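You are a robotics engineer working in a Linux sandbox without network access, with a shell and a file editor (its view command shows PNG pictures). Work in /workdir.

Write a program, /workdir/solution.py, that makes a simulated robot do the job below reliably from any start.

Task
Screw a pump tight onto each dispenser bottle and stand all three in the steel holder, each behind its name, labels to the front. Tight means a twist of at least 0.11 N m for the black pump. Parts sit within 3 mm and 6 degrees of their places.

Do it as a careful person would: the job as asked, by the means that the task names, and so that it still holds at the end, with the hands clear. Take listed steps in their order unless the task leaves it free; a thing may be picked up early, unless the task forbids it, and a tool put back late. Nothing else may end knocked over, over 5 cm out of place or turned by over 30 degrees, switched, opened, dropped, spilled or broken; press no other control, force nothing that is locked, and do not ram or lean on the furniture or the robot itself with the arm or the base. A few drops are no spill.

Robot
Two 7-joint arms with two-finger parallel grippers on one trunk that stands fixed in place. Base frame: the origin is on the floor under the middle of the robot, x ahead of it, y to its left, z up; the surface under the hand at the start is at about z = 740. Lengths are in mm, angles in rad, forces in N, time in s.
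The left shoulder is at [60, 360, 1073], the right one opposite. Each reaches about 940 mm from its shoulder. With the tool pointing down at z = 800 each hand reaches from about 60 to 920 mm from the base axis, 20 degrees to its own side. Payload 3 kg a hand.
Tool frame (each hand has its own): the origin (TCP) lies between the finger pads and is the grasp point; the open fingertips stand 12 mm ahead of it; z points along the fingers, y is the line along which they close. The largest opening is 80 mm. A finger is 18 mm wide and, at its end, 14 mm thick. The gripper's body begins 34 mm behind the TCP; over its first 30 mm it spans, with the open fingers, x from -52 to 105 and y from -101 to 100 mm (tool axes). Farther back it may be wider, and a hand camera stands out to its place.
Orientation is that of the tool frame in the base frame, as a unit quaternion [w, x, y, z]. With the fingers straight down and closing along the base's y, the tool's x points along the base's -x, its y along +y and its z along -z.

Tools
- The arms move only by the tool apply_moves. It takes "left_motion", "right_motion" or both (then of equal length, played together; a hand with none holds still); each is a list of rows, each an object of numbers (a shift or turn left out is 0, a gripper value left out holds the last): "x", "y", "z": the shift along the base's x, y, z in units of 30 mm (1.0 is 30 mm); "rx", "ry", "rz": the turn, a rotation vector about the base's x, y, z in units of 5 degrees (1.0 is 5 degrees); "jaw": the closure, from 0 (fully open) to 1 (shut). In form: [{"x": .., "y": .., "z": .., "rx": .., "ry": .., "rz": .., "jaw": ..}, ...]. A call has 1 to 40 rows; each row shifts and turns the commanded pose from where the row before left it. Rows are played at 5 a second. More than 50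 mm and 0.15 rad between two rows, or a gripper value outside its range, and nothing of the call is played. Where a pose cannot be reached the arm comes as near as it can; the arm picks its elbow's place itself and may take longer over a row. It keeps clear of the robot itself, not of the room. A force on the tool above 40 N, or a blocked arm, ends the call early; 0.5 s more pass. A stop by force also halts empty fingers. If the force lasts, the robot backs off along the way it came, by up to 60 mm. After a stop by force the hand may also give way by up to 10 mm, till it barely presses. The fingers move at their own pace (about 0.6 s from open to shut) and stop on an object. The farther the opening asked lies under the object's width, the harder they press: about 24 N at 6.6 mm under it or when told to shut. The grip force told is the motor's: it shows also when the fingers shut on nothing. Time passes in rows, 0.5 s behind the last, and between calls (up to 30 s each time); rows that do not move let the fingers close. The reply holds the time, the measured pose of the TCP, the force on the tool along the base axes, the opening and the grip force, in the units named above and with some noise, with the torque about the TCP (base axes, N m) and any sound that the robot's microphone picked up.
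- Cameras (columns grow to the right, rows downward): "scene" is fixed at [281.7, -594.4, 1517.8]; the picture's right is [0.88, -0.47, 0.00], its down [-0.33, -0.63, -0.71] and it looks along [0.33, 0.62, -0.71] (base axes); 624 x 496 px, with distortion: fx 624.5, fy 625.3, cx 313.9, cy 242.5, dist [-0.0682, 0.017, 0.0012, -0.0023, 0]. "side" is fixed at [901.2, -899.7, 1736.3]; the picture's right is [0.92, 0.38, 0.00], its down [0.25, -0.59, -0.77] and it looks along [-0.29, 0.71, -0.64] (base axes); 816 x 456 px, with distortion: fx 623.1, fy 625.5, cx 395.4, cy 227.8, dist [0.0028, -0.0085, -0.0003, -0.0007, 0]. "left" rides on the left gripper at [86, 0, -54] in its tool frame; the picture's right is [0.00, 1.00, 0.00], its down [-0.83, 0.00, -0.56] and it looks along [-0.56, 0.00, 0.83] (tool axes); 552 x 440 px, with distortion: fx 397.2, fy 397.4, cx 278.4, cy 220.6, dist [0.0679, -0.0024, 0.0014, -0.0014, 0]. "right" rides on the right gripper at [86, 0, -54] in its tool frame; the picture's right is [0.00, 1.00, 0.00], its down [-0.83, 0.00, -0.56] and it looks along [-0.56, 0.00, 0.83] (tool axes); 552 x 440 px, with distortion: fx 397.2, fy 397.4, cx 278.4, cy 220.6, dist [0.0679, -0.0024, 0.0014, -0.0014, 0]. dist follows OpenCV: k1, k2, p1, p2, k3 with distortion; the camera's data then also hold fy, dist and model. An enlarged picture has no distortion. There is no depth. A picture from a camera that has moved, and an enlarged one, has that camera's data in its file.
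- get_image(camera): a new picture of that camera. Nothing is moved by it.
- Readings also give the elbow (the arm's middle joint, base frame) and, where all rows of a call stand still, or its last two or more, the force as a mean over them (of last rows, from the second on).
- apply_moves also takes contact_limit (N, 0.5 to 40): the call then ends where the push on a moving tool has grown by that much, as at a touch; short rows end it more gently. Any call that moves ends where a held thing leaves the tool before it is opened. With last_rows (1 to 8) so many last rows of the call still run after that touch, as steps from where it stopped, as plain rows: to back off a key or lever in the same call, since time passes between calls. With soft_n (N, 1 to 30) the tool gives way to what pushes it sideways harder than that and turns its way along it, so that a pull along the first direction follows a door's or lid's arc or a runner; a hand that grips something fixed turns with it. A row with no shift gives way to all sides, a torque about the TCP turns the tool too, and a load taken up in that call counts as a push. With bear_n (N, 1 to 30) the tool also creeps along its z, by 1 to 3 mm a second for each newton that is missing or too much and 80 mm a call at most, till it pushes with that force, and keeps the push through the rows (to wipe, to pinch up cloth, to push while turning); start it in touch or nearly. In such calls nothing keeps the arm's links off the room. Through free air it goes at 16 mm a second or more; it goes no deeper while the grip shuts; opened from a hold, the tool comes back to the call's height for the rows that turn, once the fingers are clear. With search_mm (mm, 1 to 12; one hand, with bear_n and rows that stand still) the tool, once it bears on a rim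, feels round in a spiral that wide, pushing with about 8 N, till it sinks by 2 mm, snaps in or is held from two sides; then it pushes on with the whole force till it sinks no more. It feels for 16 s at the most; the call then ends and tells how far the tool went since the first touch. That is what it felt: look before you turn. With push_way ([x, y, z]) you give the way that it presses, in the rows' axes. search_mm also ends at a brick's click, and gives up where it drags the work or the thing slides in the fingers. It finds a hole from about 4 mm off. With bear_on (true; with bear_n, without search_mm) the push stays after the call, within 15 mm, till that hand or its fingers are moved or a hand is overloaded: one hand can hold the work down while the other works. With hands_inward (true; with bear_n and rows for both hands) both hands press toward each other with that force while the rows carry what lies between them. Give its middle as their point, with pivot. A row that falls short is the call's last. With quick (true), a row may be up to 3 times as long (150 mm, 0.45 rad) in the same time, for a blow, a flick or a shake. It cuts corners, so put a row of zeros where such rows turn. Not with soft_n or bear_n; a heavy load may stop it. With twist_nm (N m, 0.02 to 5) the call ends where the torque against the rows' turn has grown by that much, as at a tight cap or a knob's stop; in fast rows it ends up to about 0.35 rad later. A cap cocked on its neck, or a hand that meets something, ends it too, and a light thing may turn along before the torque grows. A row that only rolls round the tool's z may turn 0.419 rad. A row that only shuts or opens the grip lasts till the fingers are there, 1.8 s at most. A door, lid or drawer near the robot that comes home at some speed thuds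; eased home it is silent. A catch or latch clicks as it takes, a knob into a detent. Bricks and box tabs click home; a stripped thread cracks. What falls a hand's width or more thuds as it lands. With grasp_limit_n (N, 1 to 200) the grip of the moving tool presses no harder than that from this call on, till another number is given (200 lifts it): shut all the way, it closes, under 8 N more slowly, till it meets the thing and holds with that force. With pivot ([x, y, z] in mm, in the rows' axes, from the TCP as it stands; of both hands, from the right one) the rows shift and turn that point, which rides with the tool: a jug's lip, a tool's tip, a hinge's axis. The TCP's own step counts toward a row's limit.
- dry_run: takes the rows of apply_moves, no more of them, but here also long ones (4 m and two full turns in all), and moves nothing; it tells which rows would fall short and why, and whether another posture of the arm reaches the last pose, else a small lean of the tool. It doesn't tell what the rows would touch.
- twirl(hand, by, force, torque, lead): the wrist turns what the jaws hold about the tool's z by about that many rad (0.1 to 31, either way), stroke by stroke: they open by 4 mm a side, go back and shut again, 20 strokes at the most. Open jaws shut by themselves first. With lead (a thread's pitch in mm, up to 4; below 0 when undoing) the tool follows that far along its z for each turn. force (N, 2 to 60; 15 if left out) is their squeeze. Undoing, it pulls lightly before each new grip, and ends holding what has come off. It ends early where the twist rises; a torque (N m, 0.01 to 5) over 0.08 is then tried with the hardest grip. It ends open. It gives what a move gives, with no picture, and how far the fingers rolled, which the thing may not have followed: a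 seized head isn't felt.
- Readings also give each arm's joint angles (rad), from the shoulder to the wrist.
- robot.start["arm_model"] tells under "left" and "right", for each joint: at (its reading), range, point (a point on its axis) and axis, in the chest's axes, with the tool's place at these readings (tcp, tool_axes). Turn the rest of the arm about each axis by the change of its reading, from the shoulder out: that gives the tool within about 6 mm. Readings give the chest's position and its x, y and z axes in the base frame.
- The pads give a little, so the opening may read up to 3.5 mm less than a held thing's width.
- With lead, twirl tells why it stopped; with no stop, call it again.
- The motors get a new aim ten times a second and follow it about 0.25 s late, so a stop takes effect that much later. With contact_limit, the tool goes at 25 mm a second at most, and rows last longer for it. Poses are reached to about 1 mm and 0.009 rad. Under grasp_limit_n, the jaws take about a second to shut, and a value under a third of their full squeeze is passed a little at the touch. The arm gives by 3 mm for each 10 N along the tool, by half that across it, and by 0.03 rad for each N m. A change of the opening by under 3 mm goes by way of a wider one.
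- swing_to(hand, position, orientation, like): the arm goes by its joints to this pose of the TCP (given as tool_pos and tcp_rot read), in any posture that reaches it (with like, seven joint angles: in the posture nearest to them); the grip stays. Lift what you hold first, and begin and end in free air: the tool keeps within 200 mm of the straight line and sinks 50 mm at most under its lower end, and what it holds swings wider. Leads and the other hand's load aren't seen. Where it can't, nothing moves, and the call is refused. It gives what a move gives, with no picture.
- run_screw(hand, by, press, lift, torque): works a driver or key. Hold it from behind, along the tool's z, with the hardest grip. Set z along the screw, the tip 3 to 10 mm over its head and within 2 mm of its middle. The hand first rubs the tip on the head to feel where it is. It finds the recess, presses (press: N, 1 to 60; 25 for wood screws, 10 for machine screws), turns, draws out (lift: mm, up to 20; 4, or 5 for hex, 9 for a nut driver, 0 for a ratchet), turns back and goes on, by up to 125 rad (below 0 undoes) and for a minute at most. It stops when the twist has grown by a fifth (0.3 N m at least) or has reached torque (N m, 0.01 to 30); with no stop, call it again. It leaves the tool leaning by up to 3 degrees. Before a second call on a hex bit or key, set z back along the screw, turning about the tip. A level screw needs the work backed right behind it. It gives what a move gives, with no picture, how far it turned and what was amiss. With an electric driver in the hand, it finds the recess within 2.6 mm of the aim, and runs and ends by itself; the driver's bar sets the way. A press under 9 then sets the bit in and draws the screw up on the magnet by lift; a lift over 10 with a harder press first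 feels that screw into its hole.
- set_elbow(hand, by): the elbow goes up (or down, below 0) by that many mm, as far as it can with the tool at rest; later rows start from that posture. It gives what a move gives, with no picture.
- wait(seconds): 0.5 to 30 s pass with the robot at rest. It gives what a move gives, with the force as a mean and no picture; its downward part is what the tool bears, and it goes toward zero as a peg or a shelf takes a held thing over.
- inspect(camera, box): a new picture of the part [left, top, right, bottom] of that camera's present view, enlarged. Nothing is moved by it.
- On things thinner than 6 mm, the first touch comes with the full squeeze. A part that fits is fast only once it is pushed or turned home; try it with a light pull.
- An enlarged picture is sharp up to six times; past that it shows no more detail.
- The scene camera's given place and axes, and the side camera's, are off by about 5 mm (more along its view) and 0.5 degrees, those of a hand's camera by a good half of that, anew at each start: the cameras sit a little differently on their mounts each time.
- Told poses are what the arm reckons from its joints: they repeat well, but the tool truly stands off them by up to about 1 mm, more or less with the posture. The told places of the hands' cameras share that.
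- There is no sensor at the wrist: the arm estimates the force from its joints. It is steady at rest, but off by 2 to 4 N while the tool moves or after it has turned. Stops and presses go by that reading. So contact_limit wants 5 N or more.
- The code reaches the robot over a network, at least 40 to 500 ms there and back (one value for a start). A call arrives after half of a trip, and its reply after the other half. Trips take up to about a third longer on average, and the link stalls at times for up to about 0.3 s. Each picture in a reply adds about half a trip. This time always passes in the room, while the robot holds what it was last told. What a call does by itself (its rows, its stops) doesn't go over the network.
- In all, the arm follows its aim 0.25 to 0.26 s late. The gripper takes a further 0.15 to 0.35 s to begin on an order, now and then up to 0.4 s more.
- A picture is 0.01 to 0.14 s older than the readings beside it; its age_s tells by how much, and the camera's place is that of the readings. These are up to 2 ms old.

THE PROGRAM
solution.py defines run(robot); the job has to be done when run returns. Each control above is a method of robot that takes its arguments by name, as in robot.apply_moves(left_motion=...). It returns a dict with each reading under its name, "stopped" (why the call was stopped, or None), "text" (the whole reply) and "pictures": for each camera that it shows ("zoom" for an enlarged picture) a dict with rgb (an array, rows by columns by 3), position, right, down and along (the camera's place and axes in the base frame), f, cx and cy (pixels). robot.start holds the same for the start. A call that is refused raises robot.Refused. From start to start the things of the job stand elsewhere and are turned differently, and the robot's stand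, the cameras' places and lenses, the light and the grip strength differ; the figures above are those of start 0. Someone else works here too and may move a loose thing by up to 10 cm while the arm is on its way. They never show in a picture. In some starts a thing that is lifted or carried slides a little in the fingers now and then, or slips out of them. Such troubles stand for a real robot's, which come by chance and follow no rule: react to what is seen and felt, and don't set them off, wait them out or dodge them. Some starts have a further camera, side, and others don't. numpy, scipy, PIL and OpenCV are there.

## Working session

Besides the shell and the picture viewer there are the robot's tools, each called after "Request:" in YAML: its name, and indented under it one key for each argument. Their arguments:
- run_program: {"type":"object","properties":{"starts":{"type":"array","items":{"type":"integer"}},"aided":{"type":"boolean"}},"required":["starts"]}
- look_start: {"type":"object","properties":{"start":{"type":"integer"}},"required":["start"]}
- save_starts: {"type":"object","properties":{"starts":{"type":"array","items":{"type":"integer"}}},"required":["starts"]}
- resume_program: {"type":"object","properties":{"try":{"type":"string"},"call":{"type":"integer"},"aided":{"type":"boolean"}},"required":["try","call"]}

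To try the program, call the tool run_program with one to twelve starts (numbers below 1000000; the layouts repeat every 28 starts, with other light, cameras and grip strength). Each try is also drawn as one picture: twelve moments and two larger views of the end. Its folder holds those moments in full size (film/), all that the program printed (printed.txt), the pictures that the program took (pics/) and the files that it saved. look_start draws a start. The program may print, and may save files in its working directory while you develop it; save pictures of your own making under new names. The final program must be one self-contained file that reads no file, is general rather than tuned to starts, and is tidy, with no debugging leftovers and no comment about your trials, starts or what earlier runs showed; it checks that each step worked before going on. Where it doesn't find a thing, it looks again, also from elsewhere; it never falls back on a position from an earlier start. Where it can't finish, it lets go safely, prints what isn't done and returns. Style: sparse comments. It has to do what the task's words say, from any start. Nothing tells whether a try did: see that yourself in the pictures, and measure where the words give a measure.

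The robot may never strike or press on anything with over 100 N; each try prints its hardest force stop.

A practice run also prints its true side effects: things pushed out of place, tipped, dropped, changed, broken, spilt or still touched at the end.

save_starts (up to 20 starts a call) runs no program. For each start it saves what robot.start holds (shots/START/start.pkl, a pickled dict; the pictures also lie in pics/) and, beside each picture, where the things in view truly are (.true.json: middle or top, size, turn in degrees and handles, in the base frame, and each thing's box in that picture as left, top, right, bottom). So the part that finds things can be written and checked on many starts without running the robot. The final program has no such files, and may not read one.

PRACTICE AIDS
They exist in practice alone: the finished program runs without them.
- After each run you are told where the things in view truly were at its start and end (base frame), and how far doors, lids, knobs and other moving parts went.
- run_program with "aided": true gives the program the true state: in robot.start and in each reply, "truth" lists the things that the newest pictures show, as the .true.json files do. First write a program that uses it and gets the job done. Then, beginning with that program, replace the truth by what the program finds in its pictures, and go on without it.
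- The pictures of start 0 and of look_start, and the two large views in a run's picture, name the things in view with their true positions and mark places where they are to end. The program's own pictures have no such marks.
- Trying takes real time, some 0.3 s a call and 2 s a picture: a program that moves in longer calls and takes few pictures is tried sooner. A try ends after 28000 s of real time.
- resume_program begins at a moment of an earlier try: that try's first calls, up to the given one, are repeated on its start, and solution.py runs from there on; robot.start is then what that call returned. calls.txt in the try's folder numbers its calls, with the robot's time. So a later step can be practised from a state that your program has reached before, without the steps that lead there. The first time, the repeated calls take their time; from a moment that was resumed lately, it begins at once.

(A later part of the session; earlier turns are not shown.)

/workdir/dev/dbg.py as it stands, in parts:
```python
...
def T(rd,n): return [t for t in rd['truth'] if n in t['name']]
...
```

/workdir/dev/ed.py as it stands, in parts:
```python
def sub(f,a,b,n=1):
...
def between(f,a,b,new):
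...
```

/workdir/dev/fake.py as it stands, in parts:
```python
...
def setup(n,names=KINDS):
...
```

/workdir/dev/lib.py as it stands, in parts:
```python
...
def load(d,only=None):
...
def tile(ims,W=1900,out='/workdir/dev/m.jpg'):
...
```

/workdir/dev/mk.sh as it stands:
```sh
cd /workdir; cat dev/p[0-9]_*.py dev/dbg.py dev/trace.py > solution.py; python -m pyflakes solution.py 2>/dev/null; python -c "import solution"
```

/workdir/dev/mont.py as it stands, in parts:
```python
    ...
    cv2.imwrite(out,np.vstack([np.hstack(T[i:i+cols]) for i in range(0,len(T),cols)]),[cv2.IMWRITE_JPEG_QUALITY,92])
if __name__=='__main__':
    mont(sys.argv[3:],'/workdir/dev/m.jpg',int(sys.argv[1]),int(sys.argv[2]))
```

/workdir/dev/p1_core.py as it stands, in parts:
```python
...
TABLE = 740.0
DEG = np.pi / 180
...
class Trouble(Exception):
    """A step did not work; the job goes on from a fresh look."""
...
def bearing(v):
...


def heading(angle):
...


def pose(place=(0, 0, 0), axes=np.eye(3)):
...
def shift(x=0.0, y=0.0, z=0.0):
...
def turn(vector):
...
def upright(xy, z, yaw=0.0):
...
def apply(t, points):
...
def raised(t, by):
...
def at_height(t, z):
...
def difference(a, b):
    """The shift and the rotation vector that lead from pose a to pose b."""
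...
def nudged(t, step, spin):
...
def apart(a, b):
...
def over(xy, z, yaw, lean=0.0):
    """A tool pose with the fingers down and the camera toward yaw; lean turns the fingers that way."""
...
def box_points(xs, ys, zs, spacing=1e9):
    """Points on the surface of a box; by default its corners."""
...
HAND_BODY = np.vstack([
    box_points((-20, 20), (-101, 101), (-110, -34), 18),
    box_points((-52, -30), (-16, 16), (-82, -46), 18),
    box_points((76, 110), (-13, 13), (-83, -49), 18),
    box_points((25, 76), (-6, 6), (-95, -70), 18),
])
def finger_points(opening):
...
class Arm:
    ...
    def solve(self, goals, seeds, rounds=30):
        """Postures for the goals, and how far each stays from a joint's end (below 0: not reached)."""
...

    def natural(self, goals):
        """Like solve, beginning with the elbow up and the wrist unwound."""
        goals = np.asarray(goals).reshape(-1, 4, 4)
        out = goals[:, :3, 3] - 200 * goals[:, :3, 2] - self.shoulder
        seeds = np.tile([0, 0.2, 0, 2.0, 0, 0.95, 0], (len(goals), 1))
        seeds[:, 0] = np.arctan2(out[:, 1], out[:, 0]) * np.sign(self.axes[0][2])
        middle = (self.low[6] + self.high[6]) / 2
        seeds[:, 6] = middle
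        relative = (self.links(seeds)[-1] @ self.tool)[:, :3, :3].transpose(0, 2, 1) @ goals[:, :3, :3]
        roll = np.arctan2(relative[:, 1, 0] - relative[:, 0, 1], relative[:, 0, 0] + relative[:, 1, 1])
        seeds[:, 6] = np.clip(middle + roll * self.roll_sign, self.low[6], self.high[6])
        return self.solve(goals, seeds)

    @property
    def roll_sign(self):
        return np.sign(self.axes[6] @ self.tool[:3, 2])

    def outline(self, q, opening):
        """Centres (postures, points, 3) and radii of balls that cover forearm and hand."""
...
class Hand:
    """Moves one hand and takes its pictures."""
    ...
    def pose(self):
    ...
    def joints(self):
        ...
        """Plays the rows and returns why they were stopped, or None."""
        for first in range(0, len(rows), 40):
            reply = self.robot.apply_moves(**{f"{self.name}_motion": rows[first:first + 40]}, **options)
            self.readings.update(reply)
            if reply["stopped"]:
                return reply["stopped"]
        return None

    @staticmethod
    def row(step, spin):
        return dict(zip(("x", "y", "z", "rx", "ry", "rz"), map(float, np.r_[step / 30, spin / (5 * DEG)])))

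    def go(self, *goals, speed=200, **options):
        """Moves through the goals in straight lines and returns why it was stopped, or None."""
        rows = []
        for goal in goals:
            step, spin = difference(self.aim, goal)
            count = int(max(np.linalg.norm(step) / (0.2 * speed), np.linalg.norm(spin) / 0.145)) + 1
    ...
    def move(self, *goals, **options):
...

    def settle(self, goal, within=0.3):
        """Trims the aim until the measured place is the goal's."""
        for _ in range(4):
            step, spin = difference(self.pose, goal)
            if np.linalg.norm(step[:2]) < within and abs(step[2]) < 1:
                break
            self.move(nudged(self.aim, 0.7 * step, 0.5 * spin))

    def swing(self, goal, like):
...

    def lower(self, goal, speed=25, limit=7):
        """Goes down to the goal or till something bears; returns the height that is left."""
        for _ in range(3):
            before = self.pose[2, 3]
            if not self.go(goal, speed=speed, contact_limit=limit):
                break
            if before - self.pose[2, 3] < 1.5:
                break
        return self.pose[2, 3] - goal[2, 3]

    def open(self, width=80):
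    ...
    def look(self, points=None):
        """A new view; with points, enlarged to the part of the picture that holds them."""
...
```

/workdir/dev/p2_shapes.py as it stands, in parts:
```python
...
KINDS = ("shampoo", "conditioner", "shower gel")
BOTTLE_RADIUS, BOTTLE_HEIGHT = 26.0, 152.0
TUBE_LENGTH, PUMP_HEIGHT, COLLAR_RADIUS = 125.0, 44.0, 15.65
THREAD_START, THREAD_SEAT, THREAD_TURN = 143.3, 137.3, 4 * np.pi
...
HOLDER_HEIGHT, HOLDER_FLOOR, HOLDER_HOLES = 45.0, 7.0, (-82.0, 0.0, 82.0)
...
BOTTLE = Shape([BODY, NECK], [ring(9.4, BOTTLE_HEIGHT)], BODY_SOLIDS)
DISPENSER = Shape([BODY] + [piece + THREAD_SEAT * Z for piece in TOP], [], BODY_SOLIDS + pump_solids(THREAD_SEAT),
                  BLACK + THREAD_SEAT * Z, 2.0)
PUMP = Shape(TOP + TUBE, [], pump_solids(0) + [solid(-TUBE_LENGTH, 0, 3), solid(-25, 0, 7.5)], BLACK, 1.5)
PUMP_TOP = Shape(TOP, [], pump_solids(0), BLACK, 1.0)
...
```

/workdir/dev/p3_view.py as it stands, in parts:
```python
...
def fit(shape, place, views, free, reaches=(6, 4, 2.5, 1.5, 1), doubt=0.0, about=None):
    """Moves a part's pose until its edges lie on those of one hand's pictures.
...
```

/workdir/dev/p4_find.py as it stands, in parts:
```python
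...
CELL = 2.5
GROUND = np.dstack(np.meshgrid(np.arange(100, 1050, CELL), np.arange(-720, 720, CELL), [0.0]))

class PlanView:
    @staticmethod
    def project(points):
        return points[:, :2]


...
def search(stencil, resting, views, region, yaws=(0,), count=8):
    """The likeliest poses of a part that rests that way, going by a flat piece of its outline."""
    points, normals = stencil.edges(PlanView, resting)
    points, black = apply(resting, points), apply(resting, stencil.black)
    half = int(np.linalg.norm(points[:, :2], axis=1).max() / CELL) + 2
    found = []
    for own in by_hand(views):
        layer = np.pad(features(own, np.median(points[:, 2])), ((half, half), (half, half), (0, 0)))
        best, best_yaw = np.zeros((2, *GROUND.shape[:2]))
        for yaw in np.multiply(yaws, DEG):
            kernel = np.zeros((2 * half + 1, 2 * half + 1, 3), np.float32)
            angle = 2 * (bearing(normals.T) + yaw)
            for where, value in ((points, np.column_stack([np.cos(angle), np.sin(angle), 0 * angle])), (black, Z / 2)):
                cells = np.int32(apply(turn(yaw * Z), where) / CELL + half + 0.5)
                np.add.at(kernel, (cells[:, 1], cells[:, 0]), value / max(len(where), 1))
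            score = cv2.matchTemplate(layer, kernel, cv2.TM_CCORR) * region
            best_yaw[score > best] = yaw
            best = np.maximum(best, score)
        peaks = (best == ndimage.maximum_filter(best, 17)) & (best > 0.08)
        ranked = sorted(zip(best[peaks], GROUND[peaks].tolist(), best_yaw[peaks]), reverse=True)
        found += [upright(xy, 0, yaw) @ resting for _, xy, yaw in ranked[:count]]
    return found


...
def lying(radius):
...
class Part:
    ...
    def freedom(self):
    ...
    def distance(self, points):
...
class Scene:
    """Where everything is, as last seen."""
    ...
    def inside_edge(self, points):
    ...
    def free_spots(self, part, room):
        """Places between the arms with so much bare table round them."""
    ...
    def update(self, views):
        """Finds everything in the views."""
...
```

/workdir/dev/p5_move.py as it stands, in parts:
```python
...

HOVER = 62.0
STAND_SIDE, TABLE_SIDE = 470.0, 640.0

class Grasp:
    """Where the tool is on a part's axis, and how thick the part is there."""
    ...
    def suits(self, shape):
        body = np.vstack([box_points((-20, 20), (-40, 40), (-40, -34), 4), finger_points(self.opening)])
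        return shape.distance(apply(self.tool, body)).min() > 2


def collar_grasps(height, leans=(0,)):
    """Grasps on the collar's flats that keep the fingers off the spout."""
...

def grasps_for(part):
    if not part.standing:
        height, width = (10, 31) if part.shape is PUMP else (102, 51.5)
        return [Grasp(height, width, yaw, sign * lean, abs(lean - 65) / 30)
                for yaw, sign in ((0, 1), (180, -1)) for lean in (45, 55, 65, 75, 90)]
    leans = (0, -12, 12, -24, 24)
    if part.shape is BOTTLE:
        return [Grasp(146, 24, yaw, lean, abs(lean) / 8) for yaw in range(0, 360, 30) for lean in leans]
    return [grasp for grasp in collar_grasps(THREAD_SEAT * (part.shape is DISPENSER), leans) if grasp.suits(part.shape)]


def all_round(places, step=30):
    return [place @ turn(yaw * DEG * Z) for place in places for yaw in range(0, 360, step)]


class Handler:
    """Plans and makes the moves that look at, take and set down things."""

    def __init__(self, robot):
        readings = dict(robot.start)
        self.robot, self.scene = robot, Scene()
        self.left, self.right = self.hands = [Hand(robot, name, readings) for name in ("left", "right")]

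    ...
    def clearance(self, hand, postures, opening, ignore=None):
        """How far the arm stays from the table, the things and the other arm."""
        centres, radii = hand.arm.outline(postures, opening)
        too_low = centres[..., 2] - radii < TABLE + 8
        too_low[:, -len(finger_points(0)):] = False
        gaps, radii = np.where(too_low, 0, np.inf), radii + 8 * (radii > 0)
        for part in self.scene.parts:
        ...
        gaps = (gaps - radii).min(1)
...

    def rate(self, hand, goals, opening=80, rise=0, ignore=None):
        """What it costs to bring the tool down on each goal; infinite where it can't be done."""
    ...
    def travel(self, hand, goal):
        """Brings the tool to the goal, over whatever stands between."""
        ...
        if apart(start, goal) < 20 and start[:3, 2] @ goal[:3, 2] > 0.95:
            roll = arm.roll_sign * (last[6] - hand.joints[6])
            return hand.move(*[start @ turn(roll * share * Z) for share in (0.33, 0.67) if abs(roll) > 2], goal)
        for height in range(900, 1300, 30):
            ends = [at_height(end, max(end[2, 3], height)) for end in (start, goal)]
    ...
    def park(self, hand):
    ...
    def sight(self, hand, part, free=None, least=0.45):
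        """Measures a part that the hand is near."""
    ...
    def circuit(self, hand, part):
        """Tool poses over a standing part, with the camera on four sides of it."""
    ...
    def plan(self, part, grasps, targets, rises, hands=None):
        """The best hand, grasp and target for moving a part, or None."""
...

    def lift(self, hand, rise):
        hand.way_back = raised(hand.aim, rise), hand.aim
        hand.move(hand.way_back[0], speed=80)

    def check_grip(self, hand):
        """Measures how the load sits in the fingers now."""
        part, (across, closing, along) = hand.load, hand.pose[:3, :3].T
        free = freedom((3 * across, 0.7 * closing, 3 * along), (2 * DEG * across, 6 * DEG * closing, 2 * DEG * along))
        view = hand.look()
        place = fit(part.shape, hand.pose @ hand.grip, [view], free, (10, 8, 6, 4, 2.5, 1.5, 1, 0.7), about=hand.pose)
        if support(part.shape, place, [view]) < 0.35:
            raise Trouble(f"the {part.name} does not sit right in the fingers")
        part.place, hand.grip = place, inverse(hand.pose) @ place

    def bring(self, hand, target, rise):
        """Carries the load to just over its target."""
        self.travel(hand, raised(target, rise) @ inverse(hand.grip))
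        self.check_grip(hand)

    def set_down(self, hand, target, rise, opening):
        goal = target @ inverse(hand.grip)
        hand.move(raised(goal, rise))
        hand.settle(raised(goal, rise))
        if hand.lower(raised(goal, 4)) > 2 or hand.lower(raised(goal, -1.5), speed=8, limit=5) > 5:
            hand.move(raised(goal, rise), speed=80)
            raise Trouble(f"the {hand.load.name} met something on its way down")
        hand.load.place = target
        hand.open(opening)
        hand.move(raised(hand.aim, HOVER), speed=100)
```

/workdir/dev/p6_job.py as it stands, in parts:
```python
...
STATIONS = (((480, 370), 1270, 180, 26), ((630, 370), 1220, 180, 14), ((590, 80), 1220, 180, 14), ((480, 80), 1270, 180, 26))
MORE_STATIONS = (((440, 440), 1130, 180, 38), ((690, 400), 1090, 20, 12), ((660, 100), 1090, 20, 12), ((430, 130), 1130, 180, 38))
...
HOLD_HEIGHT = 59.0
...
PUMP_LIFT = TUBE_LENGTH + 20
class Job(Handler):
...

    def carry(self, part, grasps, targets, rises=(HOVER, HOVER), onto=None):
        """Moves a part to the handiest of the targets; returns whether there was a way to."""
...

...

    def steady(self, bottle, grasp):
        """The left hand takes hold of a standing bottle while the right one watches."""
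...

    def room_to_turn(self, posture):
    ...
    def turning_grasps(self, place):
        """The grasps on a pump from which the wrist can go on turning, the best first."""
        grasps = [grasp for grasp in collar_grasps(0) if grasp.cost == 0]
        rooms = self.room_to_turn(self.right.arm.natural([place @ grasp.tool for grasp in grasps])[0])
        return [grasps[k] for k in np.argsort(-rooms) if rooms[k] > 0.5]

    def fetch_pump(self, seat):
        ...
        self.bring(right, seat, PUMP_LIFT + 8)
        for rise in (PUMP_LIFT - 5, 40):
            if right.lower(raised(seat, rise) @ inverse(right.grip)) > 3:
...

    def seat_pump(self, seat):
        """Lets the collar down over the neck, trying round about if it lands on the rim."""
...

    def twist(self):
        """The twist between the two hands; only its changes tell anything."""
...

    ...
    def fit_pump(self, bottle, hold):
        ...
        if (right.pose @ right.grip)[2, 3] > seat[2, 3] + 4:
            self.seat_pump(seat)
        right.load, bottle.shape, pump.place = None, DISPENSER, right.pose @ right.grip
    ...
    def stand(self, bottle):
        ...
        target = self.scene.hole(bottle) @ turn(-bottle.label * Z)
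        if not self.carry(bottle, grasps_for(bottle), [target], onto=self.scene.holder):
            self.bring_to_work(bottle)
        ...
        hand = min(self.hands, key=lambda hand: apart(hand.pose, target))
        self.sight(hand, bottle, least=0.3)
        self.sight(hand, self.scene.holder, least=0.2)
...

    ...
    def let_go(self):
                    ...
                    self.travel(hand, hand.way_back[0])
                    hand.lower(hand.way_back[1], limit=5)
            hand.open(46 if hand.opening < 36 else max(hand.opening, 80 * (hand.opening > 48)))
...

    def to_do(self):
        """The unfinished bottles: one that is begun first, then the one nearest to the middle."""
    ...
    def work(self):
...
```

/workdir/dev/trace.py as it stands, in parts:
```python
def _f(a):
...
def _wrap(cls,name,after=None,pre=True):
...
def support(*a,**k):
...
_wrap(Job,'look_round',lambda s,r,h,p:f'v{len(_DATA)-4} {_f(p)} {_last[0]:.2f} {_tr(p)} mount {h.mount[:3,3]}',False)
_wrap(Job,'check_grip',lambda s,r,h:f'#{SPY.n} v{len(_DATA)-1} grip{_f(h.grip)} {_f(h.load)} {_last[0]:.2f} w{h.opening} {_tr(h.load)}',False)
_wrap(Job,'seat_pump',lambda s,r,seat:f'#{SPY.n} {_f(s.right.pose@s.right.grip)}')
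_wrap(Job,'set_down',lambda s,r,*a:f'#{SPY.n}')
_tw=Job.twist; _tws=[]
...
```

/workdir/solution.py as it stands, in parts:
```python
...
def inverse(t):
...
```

```bash
cd /workdir/dev && python - <<'EOF'
from ed import *
sub('p1_core.py','''        seeds[:, 6] = np.clip(middle + roll * self.roll_sign, self.low[6], self.high[6])
        return self.solve(goals, seeds)
''','''        seeds[:, 6] = np.clip(middle + roll * self.roll_sign, self.low[6], self.high[6])
        postures, slack = self.solve(goals, seeds)
        again = (slack < 0.1) & (goals[:, 2, 2] > -0.85) & (np.linalg.norm(out, axis=1) < 900)
        if len(twists) > 1 and again.any():
            postures[again], slack[again] = self.natural(goals[again], twists[1:])
        return postures, slack
''')
sub('p1_core.py','def natural(self, goals):','def natural(self, goals, twists=(0.0, 1.6, -1.6)):')
sub('p1_core.py','[0, 0.2, 0, 2.0, 0, 0.95, 0]','[0, 0.2, 0, 2.0, twists[0], 0.95, 0]')
sub('p1_core.py','''    def settle(self''','''    def way_to(self, goal, count):
        """Poses on the straight way to a goal, rolling in the sense that the wrist allows."""
        roll = self.arm.roll_sign * (self.arm.natural(goal)[0][0, 6] - self.joints[6])
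        step, spin = difference(self.aim @ turn(roll * Z), goal)
        shares = np.arange(1, count + 1) / count
        return np.array([nudged(self.aim @ turn(share * roll * Z), share * step, share * spin) for share in shares])

    def settle(self''')
sub('p4_find.py','''class PlanView:''','''def cells(points):
    """The column and the row of GROUND under each point."""
    return np.int32(np.round((points[..., :2] - GROUND[0, 0, :2]) / CELL))


class PlanView:''')
sub('p4_find.py','''                cells = np.int32(apply(turn(yaw * Z), where) / CELL + half + 0.5)
                np.add.at(kernel, (cells[:, 1], cells[:, 0]), value / max(len(where), 1))''','''                column, row, _ = np.int32(apply(turn(yaw * Z), where) / CELL + half + 0.5).T
                np.add.at(kernel, (row, column), value / max(len(where), 1))''')
sub('p4_find.py','''    @staticmethod
    def locate''','''    def relief(self, part, radius):
        """For each cell of GROUND, the top of whatever but the part is within the radius."""
        tops = np.full(GROUND.shape[:2], TABLE, np.float32)
        for other in self.parts:
            for middle, half, grown in other.shape.solids if other is not part else []:
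                corners = apply(other.place, middle + box_points(*[(-1, 1)] * 3) * (half + (grown, grown, 0)))
                tops = np.maximum(tops, cv2.fillConvexPoly(0 * tops, cv2.convexHull(cells(corners)), corners[:, 2].max()))
        return cv2.dilate(tops, cv2.getStructuringElement(cv2.MORPH_ELLIPSE, (2 * int(radius / CELL) + 1,) * 2))

    @staticmethod
    def locate''')
sub('p5_move.py','TABLE + 8','TABLE + 5')
sub('p5_move.py','HOVER = 62.0\n','HOVER, CARRY = 62.0, 50.0\nPECKS = [r * heading(k * 2 * np.pi / n) for r, n in ((0, 2), (1.1, 6), (2.1, 10), (3.1, 14)) for k in range(n)]\n')
sub('p5_move.py','body = np.vstack([box_points((-20, 20), (-40, 40), (-40, -34), 4), finger_points(self.opening)])','body = np.vstack([HAND_BODY, box_points((-20, 20), (-40, 40), (-40, -34), 4), finger_points(self.opening)])')
between('p5_move.py','def grasps_for','def all_round','''def grasps_for(part):
    if not part.standing:
        height, width = (10, 31) if part.shape is PUMP else (88, 51.5)
        grasps = [Grasp(height, width, yaw, sign * lean, abs(lean - 65) / 30)
                  for yaw, sign in ((0, 1), (180, -1)) for lean in (45, 55, 65, 75, 90)]
    elif part.shape is BOTTLE:
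        grasps = [Grasp(118 + abs(lean) / 6, 51.5, yaw, lean, abs(lean) / 8)
                  for yaw in range(0, 360, 30) for lean in (0, -12, 12, -24, 24)]
    else:
        grasps = collar_grasps(THREAD_SEAT * (part.shape is DISPENSER), (0, -12, 12, -24, 24))
    return [grasp for grasp in grasps if grasp.suits(part.shape)]


def flat_grasps(part):
    """Grasps on a lying part that is to stay lying."""
    spots = ((10, 31), (-38, 5), (-60, 5), (-85, 5), (-110, 5)) if part.shape is PUMP else ((75, 51.5), (100, 51.5), (45, 51.5))
    grasps = [Grasp(height, width, yaw, sign * lean, k + abs(lean - 90) / 30) for k, (height, width) in enumerate(spots)
              for yaw, sign in ((0, 1), (180, -1)) for lean in (55, 70, 90, 110, 125)]
    return [grasp for grasp in grasps if grasp.suits(part.shape)]


''')
between('p5_move.py','''            roll = arm.roll_sign * (last[6]''','        for height in range(900','''            return hand.move(*hand.way_to(goal, 3))
''')
between('p5_move.py','    def lift(self',None,'''    def lift(self, hand, rise):
        hand.way_back = raised(hand.aim, rise), hand.aim
        hand.move(hand.way_back[0], speed=80)

    def check_grip(self, hand, sunk=False):
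        """Measures how the load sits in the fingers now."""
        part, (across, closing, along) = hand.load, hand.pose[:3, :3].T
        shape = PUMP_TOP if sunk and part.shape is PUMP else part.shape
        free = freedom((3 * across, 0.7 * closing, 3 * along), (2 * DEG * across, 6 * DEG * closing, 2 * DEG * along))
        view, results = hand.look(), []
        if hand.opening < 2:
            raise Trouble(f"the {part.name} slipped out of the fingers")
        for swung, slid in itertools.product((0, -10, 10, -20, 20), (0, 12, 24, 36)):
            guess = raised(hand.pose @ turn(swung * DEG * Y) @ hand.grip, -slid)
            place = fit(shape, guess, [view], free, (10, 8, 6, 4, 2.5, 1.5, 1, 0.7), about=hand.pose)
            results.append((support(shape, place, [view]) - 0.05 * bool(swung or slid), place))
            if results[-1][0] > 0.7:
                break
        score, place = max(results, key=lambda result: result[0])
        if score < 0.35:
            raise Trouble(f"the {part.name} does not sit right in the fingers")
        part.place, hand.grip = place, inverse(hand.pose) @ place

    def low_way(self, hand, goal):
        """Tool poses that lead to the goal with the load low over the table and away from its edge."""
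        scene, part, start = self.scene, hand.load, hand.aim
        below = start[2, 3] - apply(start @ hand.grip, part.shape.corners)[:, 2].min()
        heights = np.max([scene.relief(part, radius) + up for radius, up in ((42, below + 22), (70, 25), (125, -20))], 0)
        heights = np.maximum(heights, min(start[2, 3], goal[2, 3]))
        risks = (heights - below - TABLE) ** 2 * (1 + 9 * (scene.inside_edge(GROUND) < 60))
        ways = []
        for via in GROUND[100:-60:16, 80:-80:16].reshape(-1, 3):
            corners = np.array([start[:2, 3], via[:2], goal[:2, 3]])
            run = np.r_[0, np.cumsum(np.linalg.norm(np.diff(corners, axis=0), axis=1))]
            marks = np.linspace(0, run[-1], int(run[-1] / 22) + 4)
            path = np.column_stack([np.interp(marks, run, c) for c in corners.T])
            under = tuple(cells(path).T[::-1])
            ways.append((run[-1] * risks[under].mean(), np.c_[path, ndimage.maximum_filter1d(heights[under], 3)]))
        for _, path in sorted(ways, key=lambda way: way[0])[:30]:
            poses = np.r_[[start], hand.way_to(goal, len(path) - 1)]
            poses[:, :3, 3] = path
            postures, slack = hand.arm.natural(poses)
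            if slack.min() > 0.02 and self.clearance(hand, postures, hand.opening).min() > 3:
                return [*poses, goal]
        return None

    def bring(self, hand, target, rise):
        """Carries the load to just over its target, and looks at it again whenever it may have slid."""
        for _ in range(5):
            self.check_grip(hand)
            goal, width = raised(target, rise) @ inverse(hand.grip), hand.opening
            if apart(hand.load.place, target) < 25 and np.linalg.norm(difference(hand.aim, goal)[1]) < 4 * DEG:
                return hand.move(goal, speed=80)
            way = self.low_way(hand, goal) if hand.load.standing and goal[2, 2] < -0.85 else None
            if way is None:
                self.travel(hand, goal)
            while way and abs(hand.opening - width) < 3:
                hand.move(*way[:7], speed=120)
                way = way[7:]
        raise Trouble(f"the {hand.load.name} does not stay still in the fingers")

    def feed(self, hand, target, rim=0.0):
        """Lets the load down onto its target, trying round about if it lands on a rim so far over it."""
        stages = [(rim + 4, 25), (rim - 4, 10), (4, 25), (-2, 8)]
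        for offset in PECKS if rim else PECKS[:2]:
            goal = pose(offset) @ target @ inverse(hand.grip)
            for rise, speed in stages:
                if hand.pose[2, 3] - goal[2, 3] > rise + 1.5 > -1:
                    if hand.pose[2, 3] - goal[2, 3] > rim + 1:
                        hand.settle(at_height(goal, hand.pose[2, 3]))
                    if hand.lower(raised(hand.aim, goal[2, 3] + rise - hand.pose[2, 3]), speed) > 2.5 and rise > 0:
                        break
            else:
                return
            hand.move(raised(hand.aim, 8), speed=40)
            self.check_grip(hand, sunk=True)
            hand.move(at_height(pose(offset) @ target @ inverse(hand.grip), hand.aim[2, 3]), speed=40)
        raise Trouble(f"the {hand.load.name} met something on its way down")
''')
sub('p1_core.py','def lower(self, goal, speed=25, limit=7):','def lower(self, goal, speed=25):')
sub('p1_core.py','contact_limit=limit','contact_limit=7 if speed > 20 else 5')
sub('p6_job.py','hand.lower(hand.way_back[1], limit=5)','hand.lower(hand.way_back[1])')
between('p6_job.py','    def carry(','    def steady(','''    def carry(self, part, grasps, targets, rise=CARRY, onto=None, rim=0.0):
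        """Moves a part to the handiest of the targets; returns the hand that did, or None if there is no way."""
        way = self.plan(part, grasps, targets, (HOVER, max(HOVER, rise))) if len(targets) else None
        if not way:
            return None
        hand, grasp, target = way
        self.take(hand, part, grasp)
        target = target @ inverse(part.frame) @ part.place
        self.lift(hand, HOVER if self.scene.holder.distance(part.place[:3, 3]) < 0 else CARRY)
        self.bring(hand, target, rise)
        if onto:
            relative = inverse(onto.place) @ target
            self.sight(hand, onto, least=0.2)
            target = onto.place @ relative
        self.feed(hand, target, rim)
        part.place = target
        hand.open(grasp.opening)
        hand.move(hand.aim @ shift(z=-50), raised(hand.aim @ shift(z=-50), HOVER - 50), speed=100)
        return hand

    def holds(self, bottle, spots):
        """For each spot, the cost of screwing a pump on there and the left hand's best grasp."""
        grasps = [Grasp(HOLD_HEIGHT, 51.5, yaw, 90) for yaw in range(-150, 31, 12)]
        turning = [raised(np.array(self.circuit(self.right, Part(BOTTLE, "", pose(spot)))), -44) for spot in spots]
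        costs = self.rate(self.right, turning, 46, PUMP_LIFT + 15, bottle).reshape(len(spots), -1).max(1)
        holding = np.full((len(spots), len(grasps)), np.inf)
        usable = np.isfinite(costs)
        if usable.any():
            goals = [pose(spot) @ grasp.tool for spot in np.array(spots)[usable] for grasp in grasps]
            holding[usable] = self.rate(self.left, goals, 80, 150, bottle).reshape(-1, len(grasps))
        return costs + holding.min(1), [grasps[k] for k in holding.argmin(1)]

    def bring_to_work(self, bottle):
        """Stands a bottle where one hand can hold it while the other turns."""
        spots = self.scene.free_spots(bottle, 55)
        costs = self.holds(bottle, spots)[0] + 150 / self.scene.inside_edge(spots)
        costs += sum(np.linalg.norm(spots - part.place[:3, 3], axis=1) for part in (bottle, self.scene.rack)) / 400
        best = [pose(spots[k]) for k in np.argsort(costs) if np.isfinite(costs[k])]
        choices = [best[:2], best[2:40:3]] + [[pose(spot) for spot in spots[::3]]] * (not bottle.standing)
        if not any(self.carry(bottle, grasps_for(bottle), all_round(places)) for places in choices):
            self.lay_handy(bottle)

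    def hang_up(self, pump):
        """Hangs a lying pump in the rack, where it can be taken from above."""
        scene = self.scene
        hooks = [hook for hook in scene.hooks()
                 if all(apart(hook, other.place) > 20 for other in scene.pumps if other.standing)]
        if not self.carry(pump, grasps_for(pump), all_round(hooks, 15), PUMP_LIFT, scene.rack, 22):
            self.lay_handy(pump)

    def lay_handy(self, part):
        """Lays a part that can't be set upright from where it lies in the open, its top toward the robot."""
        resting = lying(COLLAR_RADIUS) @ shift(z=40) if part.shape is PUMP else lying(BOTTLE_RADIUS) @ shift(z=-85)
        for room in (150, 125, 100) if not part.standing else ():
            spots = [spot for spot in self.scene.free_spots(part, room) if apart(pose(spot), part.place) > 100]
            if self.carry(part, flat_grasps(part), [upright(spot, 0, np.pi + side) @ resting
                                                    for spot in spots[::2] for side in (0, -0.6, 0.6)]):
                return
        raise Trouble(f"there is no way to move the {part.name}")

''')
between('p6_job.py','''        for rise in (PUMP_LIFT - 5, 40):''','    def twist(','''        right.lower(raised(right.aim, -45))
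        self.check_grip(right)
        if apart(pump.place @ shift(z=-100), seat) > 8:
            right.move(raised(right.aim, 45), speed=80)
            raise Trouble("the tube did not go into the bottle")
        right.way_back = right.aim, seat @ inverse(right.grip)
        self.scene.pumps.remove(pump)
        return pump

''')
sub('p6_job.py','self.seat_pump(seat)','self.feed(right, seat, BOTTLE_HEIGHT - THREAD_START)')
sub('p6_job.py','''[grasp for grasp in collar_grasps(0) if grasp.cost == 0]''','collar_grasps(0)')
sub('p6_job.py','np.argsort(-rooms) if','np.lexsort((-rooms, [grasp.cost for grasp in grasps])) if')
between('p6_job.py','''        if not self.carry(bottle, grasps_for(bottle), [target]''','''        self.sight(hand, bottle, least=0.3)''','''        hand = self.carry(bottle, grasps_for(bottle), [target], HOVER, self.scene.holder, HOLDER_HEIGHT - HOLDER_FLOOR)
        if not hand:
            return self.bring_to_work(bottle)
''')
sub('trace.py',"_wrap(Job,'seat_pump',lambda s,r,seat:f'#{SPY.n} {_f(s.right.pose@s.right.grip)}')\n_wrap(Job,'set_down',lambda s,r,*a:f'#{SPY.n}')","_wrap(Job,'feed',lambda s,r,h,t,*a:f'#{SPY.n} {_f(h.pose@h.grip)} for {_f(t)}',False)")
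sub('trace.py',"lambda s,r,h:f'#{SPY.n} v{len","lambda s,r,h,*a:f'#{SPY.n} v{len")
sub('trace.py',' let_go',' let_go lay_handy')
EOF
cat > plan_test.py <<'EOF'
from fake import *
import lib
Hand.look=lambda s,p=None:None
Scene.update=lambda s,v:None
Handler.sight=lambda s,*a,**k:None
def cg(s,h,sunk=False): h.load.place=h.pose@h.grip
Handler.check_grip=cg
def lr(s,hand,part):
    for i,goal in enumerate(s.circuit(hand,part)): hand.move(goal) if i else s.travel(hand,goal)
    hand.doubt=.2
Handler.look_round=lr
lib.read_label=lambda b,v:0.
_take=Handler.take
def take(s,h,p,g,free=None): s.robot.width=g.width; _take(s,h,p,g,free)
Handler.take=take
_st=Job.stroke
def st(s,b,p):
    s.right.load=None
    r=min(s.room_to_turn(s.right.joints),THREAD_TURN-b.turned); s.right.move(*[s.right.aim@turn(r*k/3*Z) for k in (1,2,3)]); b.turned+=r
    p.place=at_height(s.right.pose@s.right.grip,877.3); s.right.open(46); return .3*(b.turned>THREAD_TURN-.01)
Job.stroke=st
LOG=[]
def wr(name,f2):
    f=getattr(Job,name)
    def g(s,*a,**k): r=f(s,*a,**k); LOG.append(f2(s,r,*a)); return r
    setattr(Job,name,g)
def lean(g): return f'{np.arccos(-g.tool[2,2])/DEG:.0f}'.replace('0','',g.tool[2,2]<-.999)
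wr('plan',lambda s,r,p,*a:(f'{p.name[:3]}{r[0].name[0].upper()}{lean(r[1])}' if r else p.name[:3]+'-'))
wr('steady',lambda s,r,b,g:f'hold({b.place[0,3]:.0f},{b.place[1,3]:.0f},{bearing(g.tool[:,2])/DEG:.0f})')
wr('low_way',lambda s,r,h,g:'NOWAY' if r is None else f'^{max((p@h.grip)[2,3] for p in r)-740:.0f}')
wr('lay_handy',lambda s,r,p:'LAID')
def go(n,prep=None,names=None):
    names=names or list(itertools.permutations(KINDS))[n%6]
    job=setup(n%28,names); t=time.time(); LOG.clear()
    lib.read_names=lambda p,v:list(names) if p[:3,0]@job.scene.holder.place[:3,0]>0 else None
    job.scene.names=None
    if prep: prep(job)
    lib.print=lambda *a:LOG.append('!'+str(a[0])[13:])
    job.work(); print(n,'DONE' if not job.to_do() else 'FAIL',f'{time.time()-t:.0f}s',job.robot.n,' '.join(LOG),flush=True)
if __name__=='__main__':
    for n in sys.argv[1:]: go(int(n))
EOF
cat two.sh; timeout 550 python plan_test.py 0 1
```

```text
export OMP_NUM_THREADS=1 OPENBLAS_NUM_THREADS=1; python $1 0 > /tmp/a.txt 2>&1 & python $1 1 > /tmp/b.txt 2>&1; wait; tail -n ${2:-14} /tmp/a.txt; tail -n ${2:-14} /tmp/b.txtTraceback (most recent call last):
  File "/workdir/dev/plan_test.py", line 41, in <module>
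    for n in sys.argv[1:]: go(int(n))
                           ~~^^^^^^^^
  File "/workdir/dev/plan_test.py", line 39, in go
    job.work(); print(n,'DONE' if not job.to_do() else 'FAIL',f'{time.time()-t:.0f}s',job.robot.n,' '.join(LOG),flush=True)
    ~~~~~~~~^^
  File "/workdir/dev/p6_job.py", line 288, in work
    self.advance(bottle)
    ~~~~~~~~~~~~^^^^^^^^
  File "/workdir/dev/p6_job.py", line 253, in advance
    self.bring_to_work(bottle)
    ~~~~~~~~~~~~~~~~~~^^^^^^^^
  File "/workdir/dev/p6_job.py", line 96, in bring_to_work
    if not any(self.carry(bottle, grasps_for(bottle), all_round(places)) for places in choices):
           ~~~^^^^^^^^^^^^^^^^^^^^^^^^^^^^^^^^^^^^^^^^^^^^^^^^^^^^^^^^^^^^^^^^^^^^^^^^^^^^^^^^^
  File "/workdir/dev/p6_job.py", line 96, in <genexpr>
    if not any(self.carry(bottle, grasps_for(bottle), all_round(places)) for places in choices):
               ~~~~~~~~~~^^^^^^^^^^^^^^^^^^^^^^^^^^^^^^^^^^^^^^^^^^^^^^^
  File "/workdir/dev/p6_job.py", line 59, in carry
    way = self.plan(part, grasps, targets, (HOVER, max(HOVER, rise))) if len(targets) else None
          ~~~~~~~~~^^^^^^^^^^^^^^^^^^^^^^^^^^^^^^^^^^^^^^^^^^^^^^^^^^
  File "/workdir/dev/plan_test.py", line 25, in g
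    def g(s,*a,**k): r=f(s,*a,**k); LOG.append(f2(s,r,*a)); return r
                                               ~~^^^^^^^^
  File "/workdir/dev/plan_test.py", line 28, in <lambda>
    wr('plan',lambda s,r,p,*a:(f'{p.name[:3]}{r[0].name[0].upper()}{lean(r[1])}' if r else p.name[:3]+'-'))
                                                                    ~~~~^^^^^^
  File "/workdir/dev/plan_test.py", line 27, in lean
    def lean(g): return f'{np.arccos(-g.tool[2,2])/DEG:.0f}'.replace('0','',g.tool[2,2]<-.999)
                        ~~~~~~~~~~~~~~~~~~~~~~~~~~~~~~~~~~~~~~~~~~~~^^^^^^^^^^^^^^^^^^^^^^^^^^
TypeError: 'numpy.bool' object cannot be interpreted as an integer
```

```bash
cd /workdir/dev && export OMP_NUM_THREADS=1 OPENBLAS_NUM_THREADS=1; sed -i "s/g.tool\[2,2\]<-.999)/int(g.tool[2,2]<-.999))/" plan_test.py; cat > g.py <<'EOF'
from fake import *
job=setup(1)
for h in job.hands:
    for (x,y),z,yaw,lean in STATIONS+MORE_STATIONS:
        print(h.name,x,y,z,lean,[f'{a}:{h.arm.natural(over((x,h.side*y),z,a*DEG,lean*DEG))[1][0]:.2f}' for a in (range(-180,180,30) if yaw!=180 else [180])])
print([(round(g.tool[2,3]),round(np.arctan2(g.tool[2,0],-g.tool[2,2])/DEG)) for g in grasps_for(job.scene.bottles[0])][:6])
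EOF
python g.py; (timeout 500 python plan_test.py 0 2 4 &  timeout 500 python plan_test.py 1 3 5; wait)
```

```text
left 480 370 1270 26 ['180:0.46']
left 630 370 1220 14 ['180:0.35']
left 590 80 1220 14 ['180:0.30']
left 480 80 1270 26 ['180:0.35']
left 440 440 1130 38 ['180:0.61']
left 690 400 1090 12 ['-180:0.39', '-150:0.40', '-120:0.44', '-90:0.49', '-60:0.18', '-30:-1.00', '0:0.43', '30:0.57', '60:0.54', '90:0.50', '120:0.45', '150:0.41']
left 660 100 1090 12 ['-180:0.35', '-150:0.39', '-120:0.44', '-90:0.23', '-60:-1.00', '-30:0.37', '0:0.53', '30:0.51', '60:0.46', '90:0.41', '120:0.36', '150:0.34']
left 430 130 1130 38 ['180:0.57']
right 480 370 1270 26 ['180:0.46']
right 630 370 1220 14 ['180:0.35']
right 590 80 1220 14 ['180:0.30']
right 480 80 1270 26 ['180:0.35']
right 440 440 1130 38 ['180:0.61']
right 690 400 1090 12 ['-180:0.39', '-150:0.41', '-120:0.45', '-90:0.50', '-60:0.54', '-30:0.57', '0:0.43', '30:-1.00', '60:0.18', '90:0.49', '120:0.44', '150:0.40']
right 660 100 1090 12 ['-180:0.35', '-150:0.34', '-120:0.36', '-90:0.41', '-60:0.46', '-30:0.50', '0:0.53', '30:0.37', '60:-1.00', '90:0.23', '120:0.44', '150:0.39']
right 430 130 1130 38 ['180:0.57']
[(122, 0), (123, -12), (123, 12), (125, -24), (125, 24), (122, 0)]
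1 FAIL 35s 224 ! there is no place to look from. ! there is no place to look from. ! there is no place to look from. shoL ^56 hold(513,107,6) pum- pum- pum- ! no pump can be taken from the rack. hold(513,107,6) pum- pum- pum- ! no pump can be taken from the rack. hold(513,107,6) pum- pum- pum- ! no pump can be taken from the rack. conL ^56 hold(433,51,-6) pum- pum- pum- ! no pump can be taken from the rack.
3 FAIL 52s 296 shaL ^67 hold(460,79,30) pum- pum- ! no pump can be taken from the rack. hold(460,79,30) pum- pum- ! no pump can be taken from the rack. hold(460,79,30) pum- pum- ! no pump can be taken from the rack. shoL ^154 ! there is no free way for the left hand. ! there is no free way for the left hand. ! there is no free way for the left hand. conL ^154 hold(407,-200,-18) pumR ^299 ! there is no free way for the right hand.
0 FAIL 256s 1200 hold(471,206,30) pum- pum- ! no pump can be taken from the rack. hold(471,206,30) pum- pum- ! no pump can be taken from the rack. hold(471,206,30) pum- pum- ! no pump can be taken from the rack. conL ^67 hold(540,-88,6) pumR ^299 conL ^69 shoL ^67 hold(567,-116,6) pumR ^299 shoL ^69 pum- pumR90 LAID pum- pumR90 LAID pum- pumR90 LAID pum- pumL90 LAID pum- pumL90 LAID pum- pumL90 LAID pum- pumR90 LAID pum- pumR90 LAID pum- pumL90 LAID pum- pumL90 LAID pum- pumL90 LAID pum- pumR90 LAID pum- pumR90 LAID pum- pumL90 LAID pum- pumL90 LAID pum- pumL90 LAID pum- pumR90 LAID pum- pumR90 LAID pum- pumL90 LAID pum- pumL90 LAID pum- pumL90 LAID pum- pumR90 LAID pum- pumR90 LAID pum- pumL90 LAID pum- pumL90 LAID pum- pumL90 LAID pum- pumR90 LAID pum- pumR90 LAID pum- pumL90 LAID pum- pumL90 LAID pum- pumL90 LAID
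2 FAIL 53s 336 shaL ^50 hold(433,79,18) pum- pum- ! no pump can be taken from the rack. hold(433,79,18) pum- pum- ! no pump can be taken from the rack. hold(433,79,18) pum- pum- ! no pump can be taken from the rack. conL ^67 ! there is no free way for the left hand. ! there is no free way for the left hand. ! there is no free way for the left hand. shoL ^50 hold(487,191,-114) pumR ^299 shoL ^69 ! there is no free way for the left hand.
4 FAIL 39s 334 ! there is no free way for the left hand. ! there is no free way for the left hand. ! there is no free way for the left hand. shoL ^50 hold(487,-5,6) pumR ^299 shoL ^69 conL ^50 hold(487,23,6) pum- ! no pump can be taken from the rack. hold(487,23,6) pum- ! no pump can be taken from the rack. hold(487,23,6) pum- ! no pump can be taken from the rack. hold(487,23,6) pum- ! no pump can be taken from the rack.
5 FAIL 264s 1177 shaL ^50 hold(540,51,6) pum- pum- ! no pump can be taken from the rack. hold(540,51,6) pum- pum- ! no pump can be taken from the rack. hold(540,51,6) pum- pum- ! no pump can be taken from the rack. conL ^56 hold(487,-61,-6) pumR ^299 conL ^69 shoL ^50 hold(513,-116,6) pumR ^299 shoL ^69 pum- pumR70 LAID pum- pumL90 LAID pum- pumL90 LAID pum- pumL90 LAID pum- pumL90 LAID pum- pumL90 LAID pum- pumL90 LAID pum- pumL90 LAID pum- pumL90 LAID pum- pumL90 LAID pum- pumL90 LAID pum- pumL90 LAID pum- pumL90 LAID pum- pumL90 LAID pum- pumL90 LAID pum- pumL90 LAID pum- pumL90 LAID pum- pumL90 LAID pum- pumL90 LAID pum- pumL90 LAID pum- pumL90 LAID pum- pumL90 LAID pum- pumL90 LAID pum- pumL90 LAID pum- pumL90 LAID pum- pumL90 LAID pum- pumL90 LAID pum- pumL90 LAID pum- pumL90 LAID pum- pumL90 LAID
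```

```bash
cd /workdir/dev && export OMP_NUM_THREADS=1 OPENBLAS_NUM_THREADS=1; cat >> fake.py <<'EOF'
def why(job,hand,goal=None,q=None,opening=46,ignore=None):
    s=[9]
    if q is None: q,s=hand.arm.natural(goal)
    c,r=hand.arm.outline(q,opening); r=r+8*(r>0); o=job.other(hand); (t,),z=o.arm.outline(o.joints,o.opening)
    b=np.linalg.norm(c[:,:15,None]-t[:15],axis=-1)-r[:15,None]-z[:15]
    d={p.name[:5]:(p.distance(c)-r).min() for p in job.scene.parts if p is not ignore and p is not hand.load}
    d.update(low=(c[...,2]-r).min()-740,stand=(STAND_SIDE-abs(c[:,0,1])).min(),side=(TABLE_SIDE-abs(c[:,:15,1])).min()); d['arm'+str([int(x) for x in np.unravel_index(b.argmin(),b.shape)])]=b.min()
    return f'slack {s[0]:.2f} q{np.atleast_2d(q)[0]} '+' '.join(f'{k}:{v:.0f}' for k,v in d.items() if v<40)
EOF
cat > g.py <<'EOF'
from fake import *
job=setup(1); L,R=job.hands; job.park(R)
for xy,yaw in (((513,107),6),((513,0),6),((513,-100),6),((513,107),-18),((450,150),-50),((450,150),-80),((450,250),-80),((450,150),-110),((450,0),-60),((450,0),-90)):
    g=upright(xy,740)@Grasp(59,51,yaw,90).tool; job.park(R); print(xy,yaw,why(job,L,g)); L.swing(g,L.arm.natural(g)[0][0]); print('   elbow',L.arm.outline(L.joints,80)[0][0,0],why(job,L,raised(g,150)))
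    print('   R',[why(job,R,over(xy,z,np.pi)).split('] ')[-1] for z in (890,1050)])
EOF
python g.py
```

```text
(513, 107) 6 slack 0.64 q[ 1.13  0.71 -0.26  2.39 -2.1   1.4   0.04] low:4
   elbow [ 191.9   127.38 1260.54] slack 0.43 q[ 0.91  0.19 -0.11  2.6  -2.19  1.35 -0.27] 
   R ['shamp:35 arm[0, 4, 1]:-20', 'arm[0, 5, 1]:33']
(513, 0) 6 slack 0.67 q[ 1.37  0.82 -0.37  2.15 -1.88  1.25 -0.11] holde:17 rack:-42 low:4
   elbow [ 146.41   88.31 1232.39] slack 0.69 q[ 1.2   0.36 -0.24  2.35 -1.99  1.3  -0.37] rack:38
   R ['arm[0, 5, 2]:31', '']
(513, -100) 6 slack 0.56 q[ 1.51  0.97 -0.46  1.87 -1.68  1.14 -0.29] rack:-50 pump:23 low:4
   elbow [ 116.41   61.   1191.8 ] slack 0.64 q[ 1.4   0.54 -0.35  2.07 -1.81  1.23 -0.49] rack:21 pump:17
   R ['', '']
(513, 107) -18 slack 0.07 q[ 0.68  0.65 -0.03  2.55 -2.8   1.62  0.04] shamp:14 low:4
   elbow [ 260.42  199.78 1275.06] slack 0.04 q[ 0.63  0.11 -0.02  2.72 -2.83  1.28 -0.09] 
   R ['shamp:35 arm[0, 6, 2]:-27', 'arm[0, 6, 1]:-5']
(450, 150) -50 slack 0.35 q[ 0.14  0.63  0.01  2.69  2.41  1.7  -0.12] shamp:17 showe:-41 low:4
   elbow [ 310.75  322.53 1278.84] slack 0.13 q[ 0.21 -0.01  0.02  2.91  2.48  1.38  0.15] 
   R ['', 'arm[0, 13, 1]:23']
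(450, 150) -80 slack 0.59 q[-0.23  0.69  0.21  2.45  1.68  1.44  0.  ] shamp:-18 condi:7 showe:-58 low:4
   elbow [ 320.09  401.91 1265.95] slack 0.36 q[-0.04  0.15  0.06  2.67  1.75  1.5   0.31] shamp:37 showe:3
   R ['', '']
(450, 250) -80 slack 0.62 q[-0.48  0.69  0.19  2.42  1.41  1.46  0.06] shamp:33 condi:15 showe:-75 low:4 stand:2
   elbow [ 301.31  468.21 1264.51] slack 0.40 q[-0.35  0.18  0.08  2.64  1.47  1.59  0.33] showe:4
   R ['showe:38', '']
(450, 150) -110 slack 0.68 q[-0.22  0.79  0.23  2.16  1.14  1.51  0.25] shamp:-37 condi:-24 showe:-14 low:4
   elbow [ 338.3   403.09 1238.33] slack 0.70 q[-0.15  0.36  0.15  2.34  1.23  1.67  0.44] shamp:22 condi:18
   R ['', '']
(450, 0) -60 slack 0.23 q[ 0.51  0.66  0.04  2.49  2.63  1.57 -0.03] low:4
   elbow [ 284.47  230.64 1271.85] slack 0.20 q[0.56 0.15 0.03 2.67 2.66 1.28 0.14] 
   R ['rack:32', '']
(450, 0) -90 slack 0.72 q[0.05 0.76 0.31 2.26 1.82 1.33 0.08] holde:16 shamp:-45 low:4
   elbow [ 333.51  321.41 1247.24] slack 0.57 q[0.22 0.28 0.17 2.47 1.92 1.38 0.35] 
   R ['rack:32', '']
```

View /workdir/runs/018_start0/film/06_296s.png

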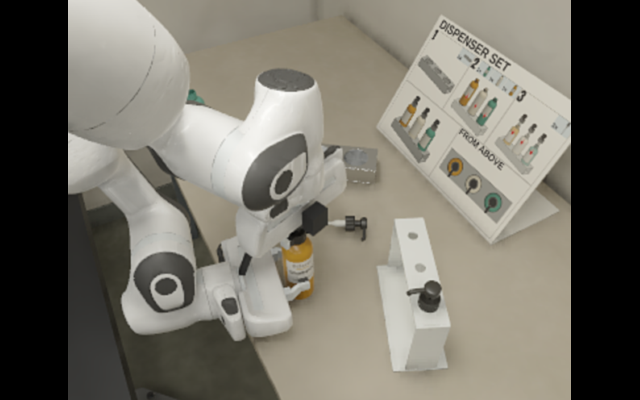

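```bash
cd /workdir/dev && python - <<'EOF'
from lib import *
tile([cv2.imread(f'/workdir/shots/{n}/pics/000_{c}.png') for n,c in ((2,'scene'),(8,'scene'))],1400)
EOF
```

```text
(no output)
```

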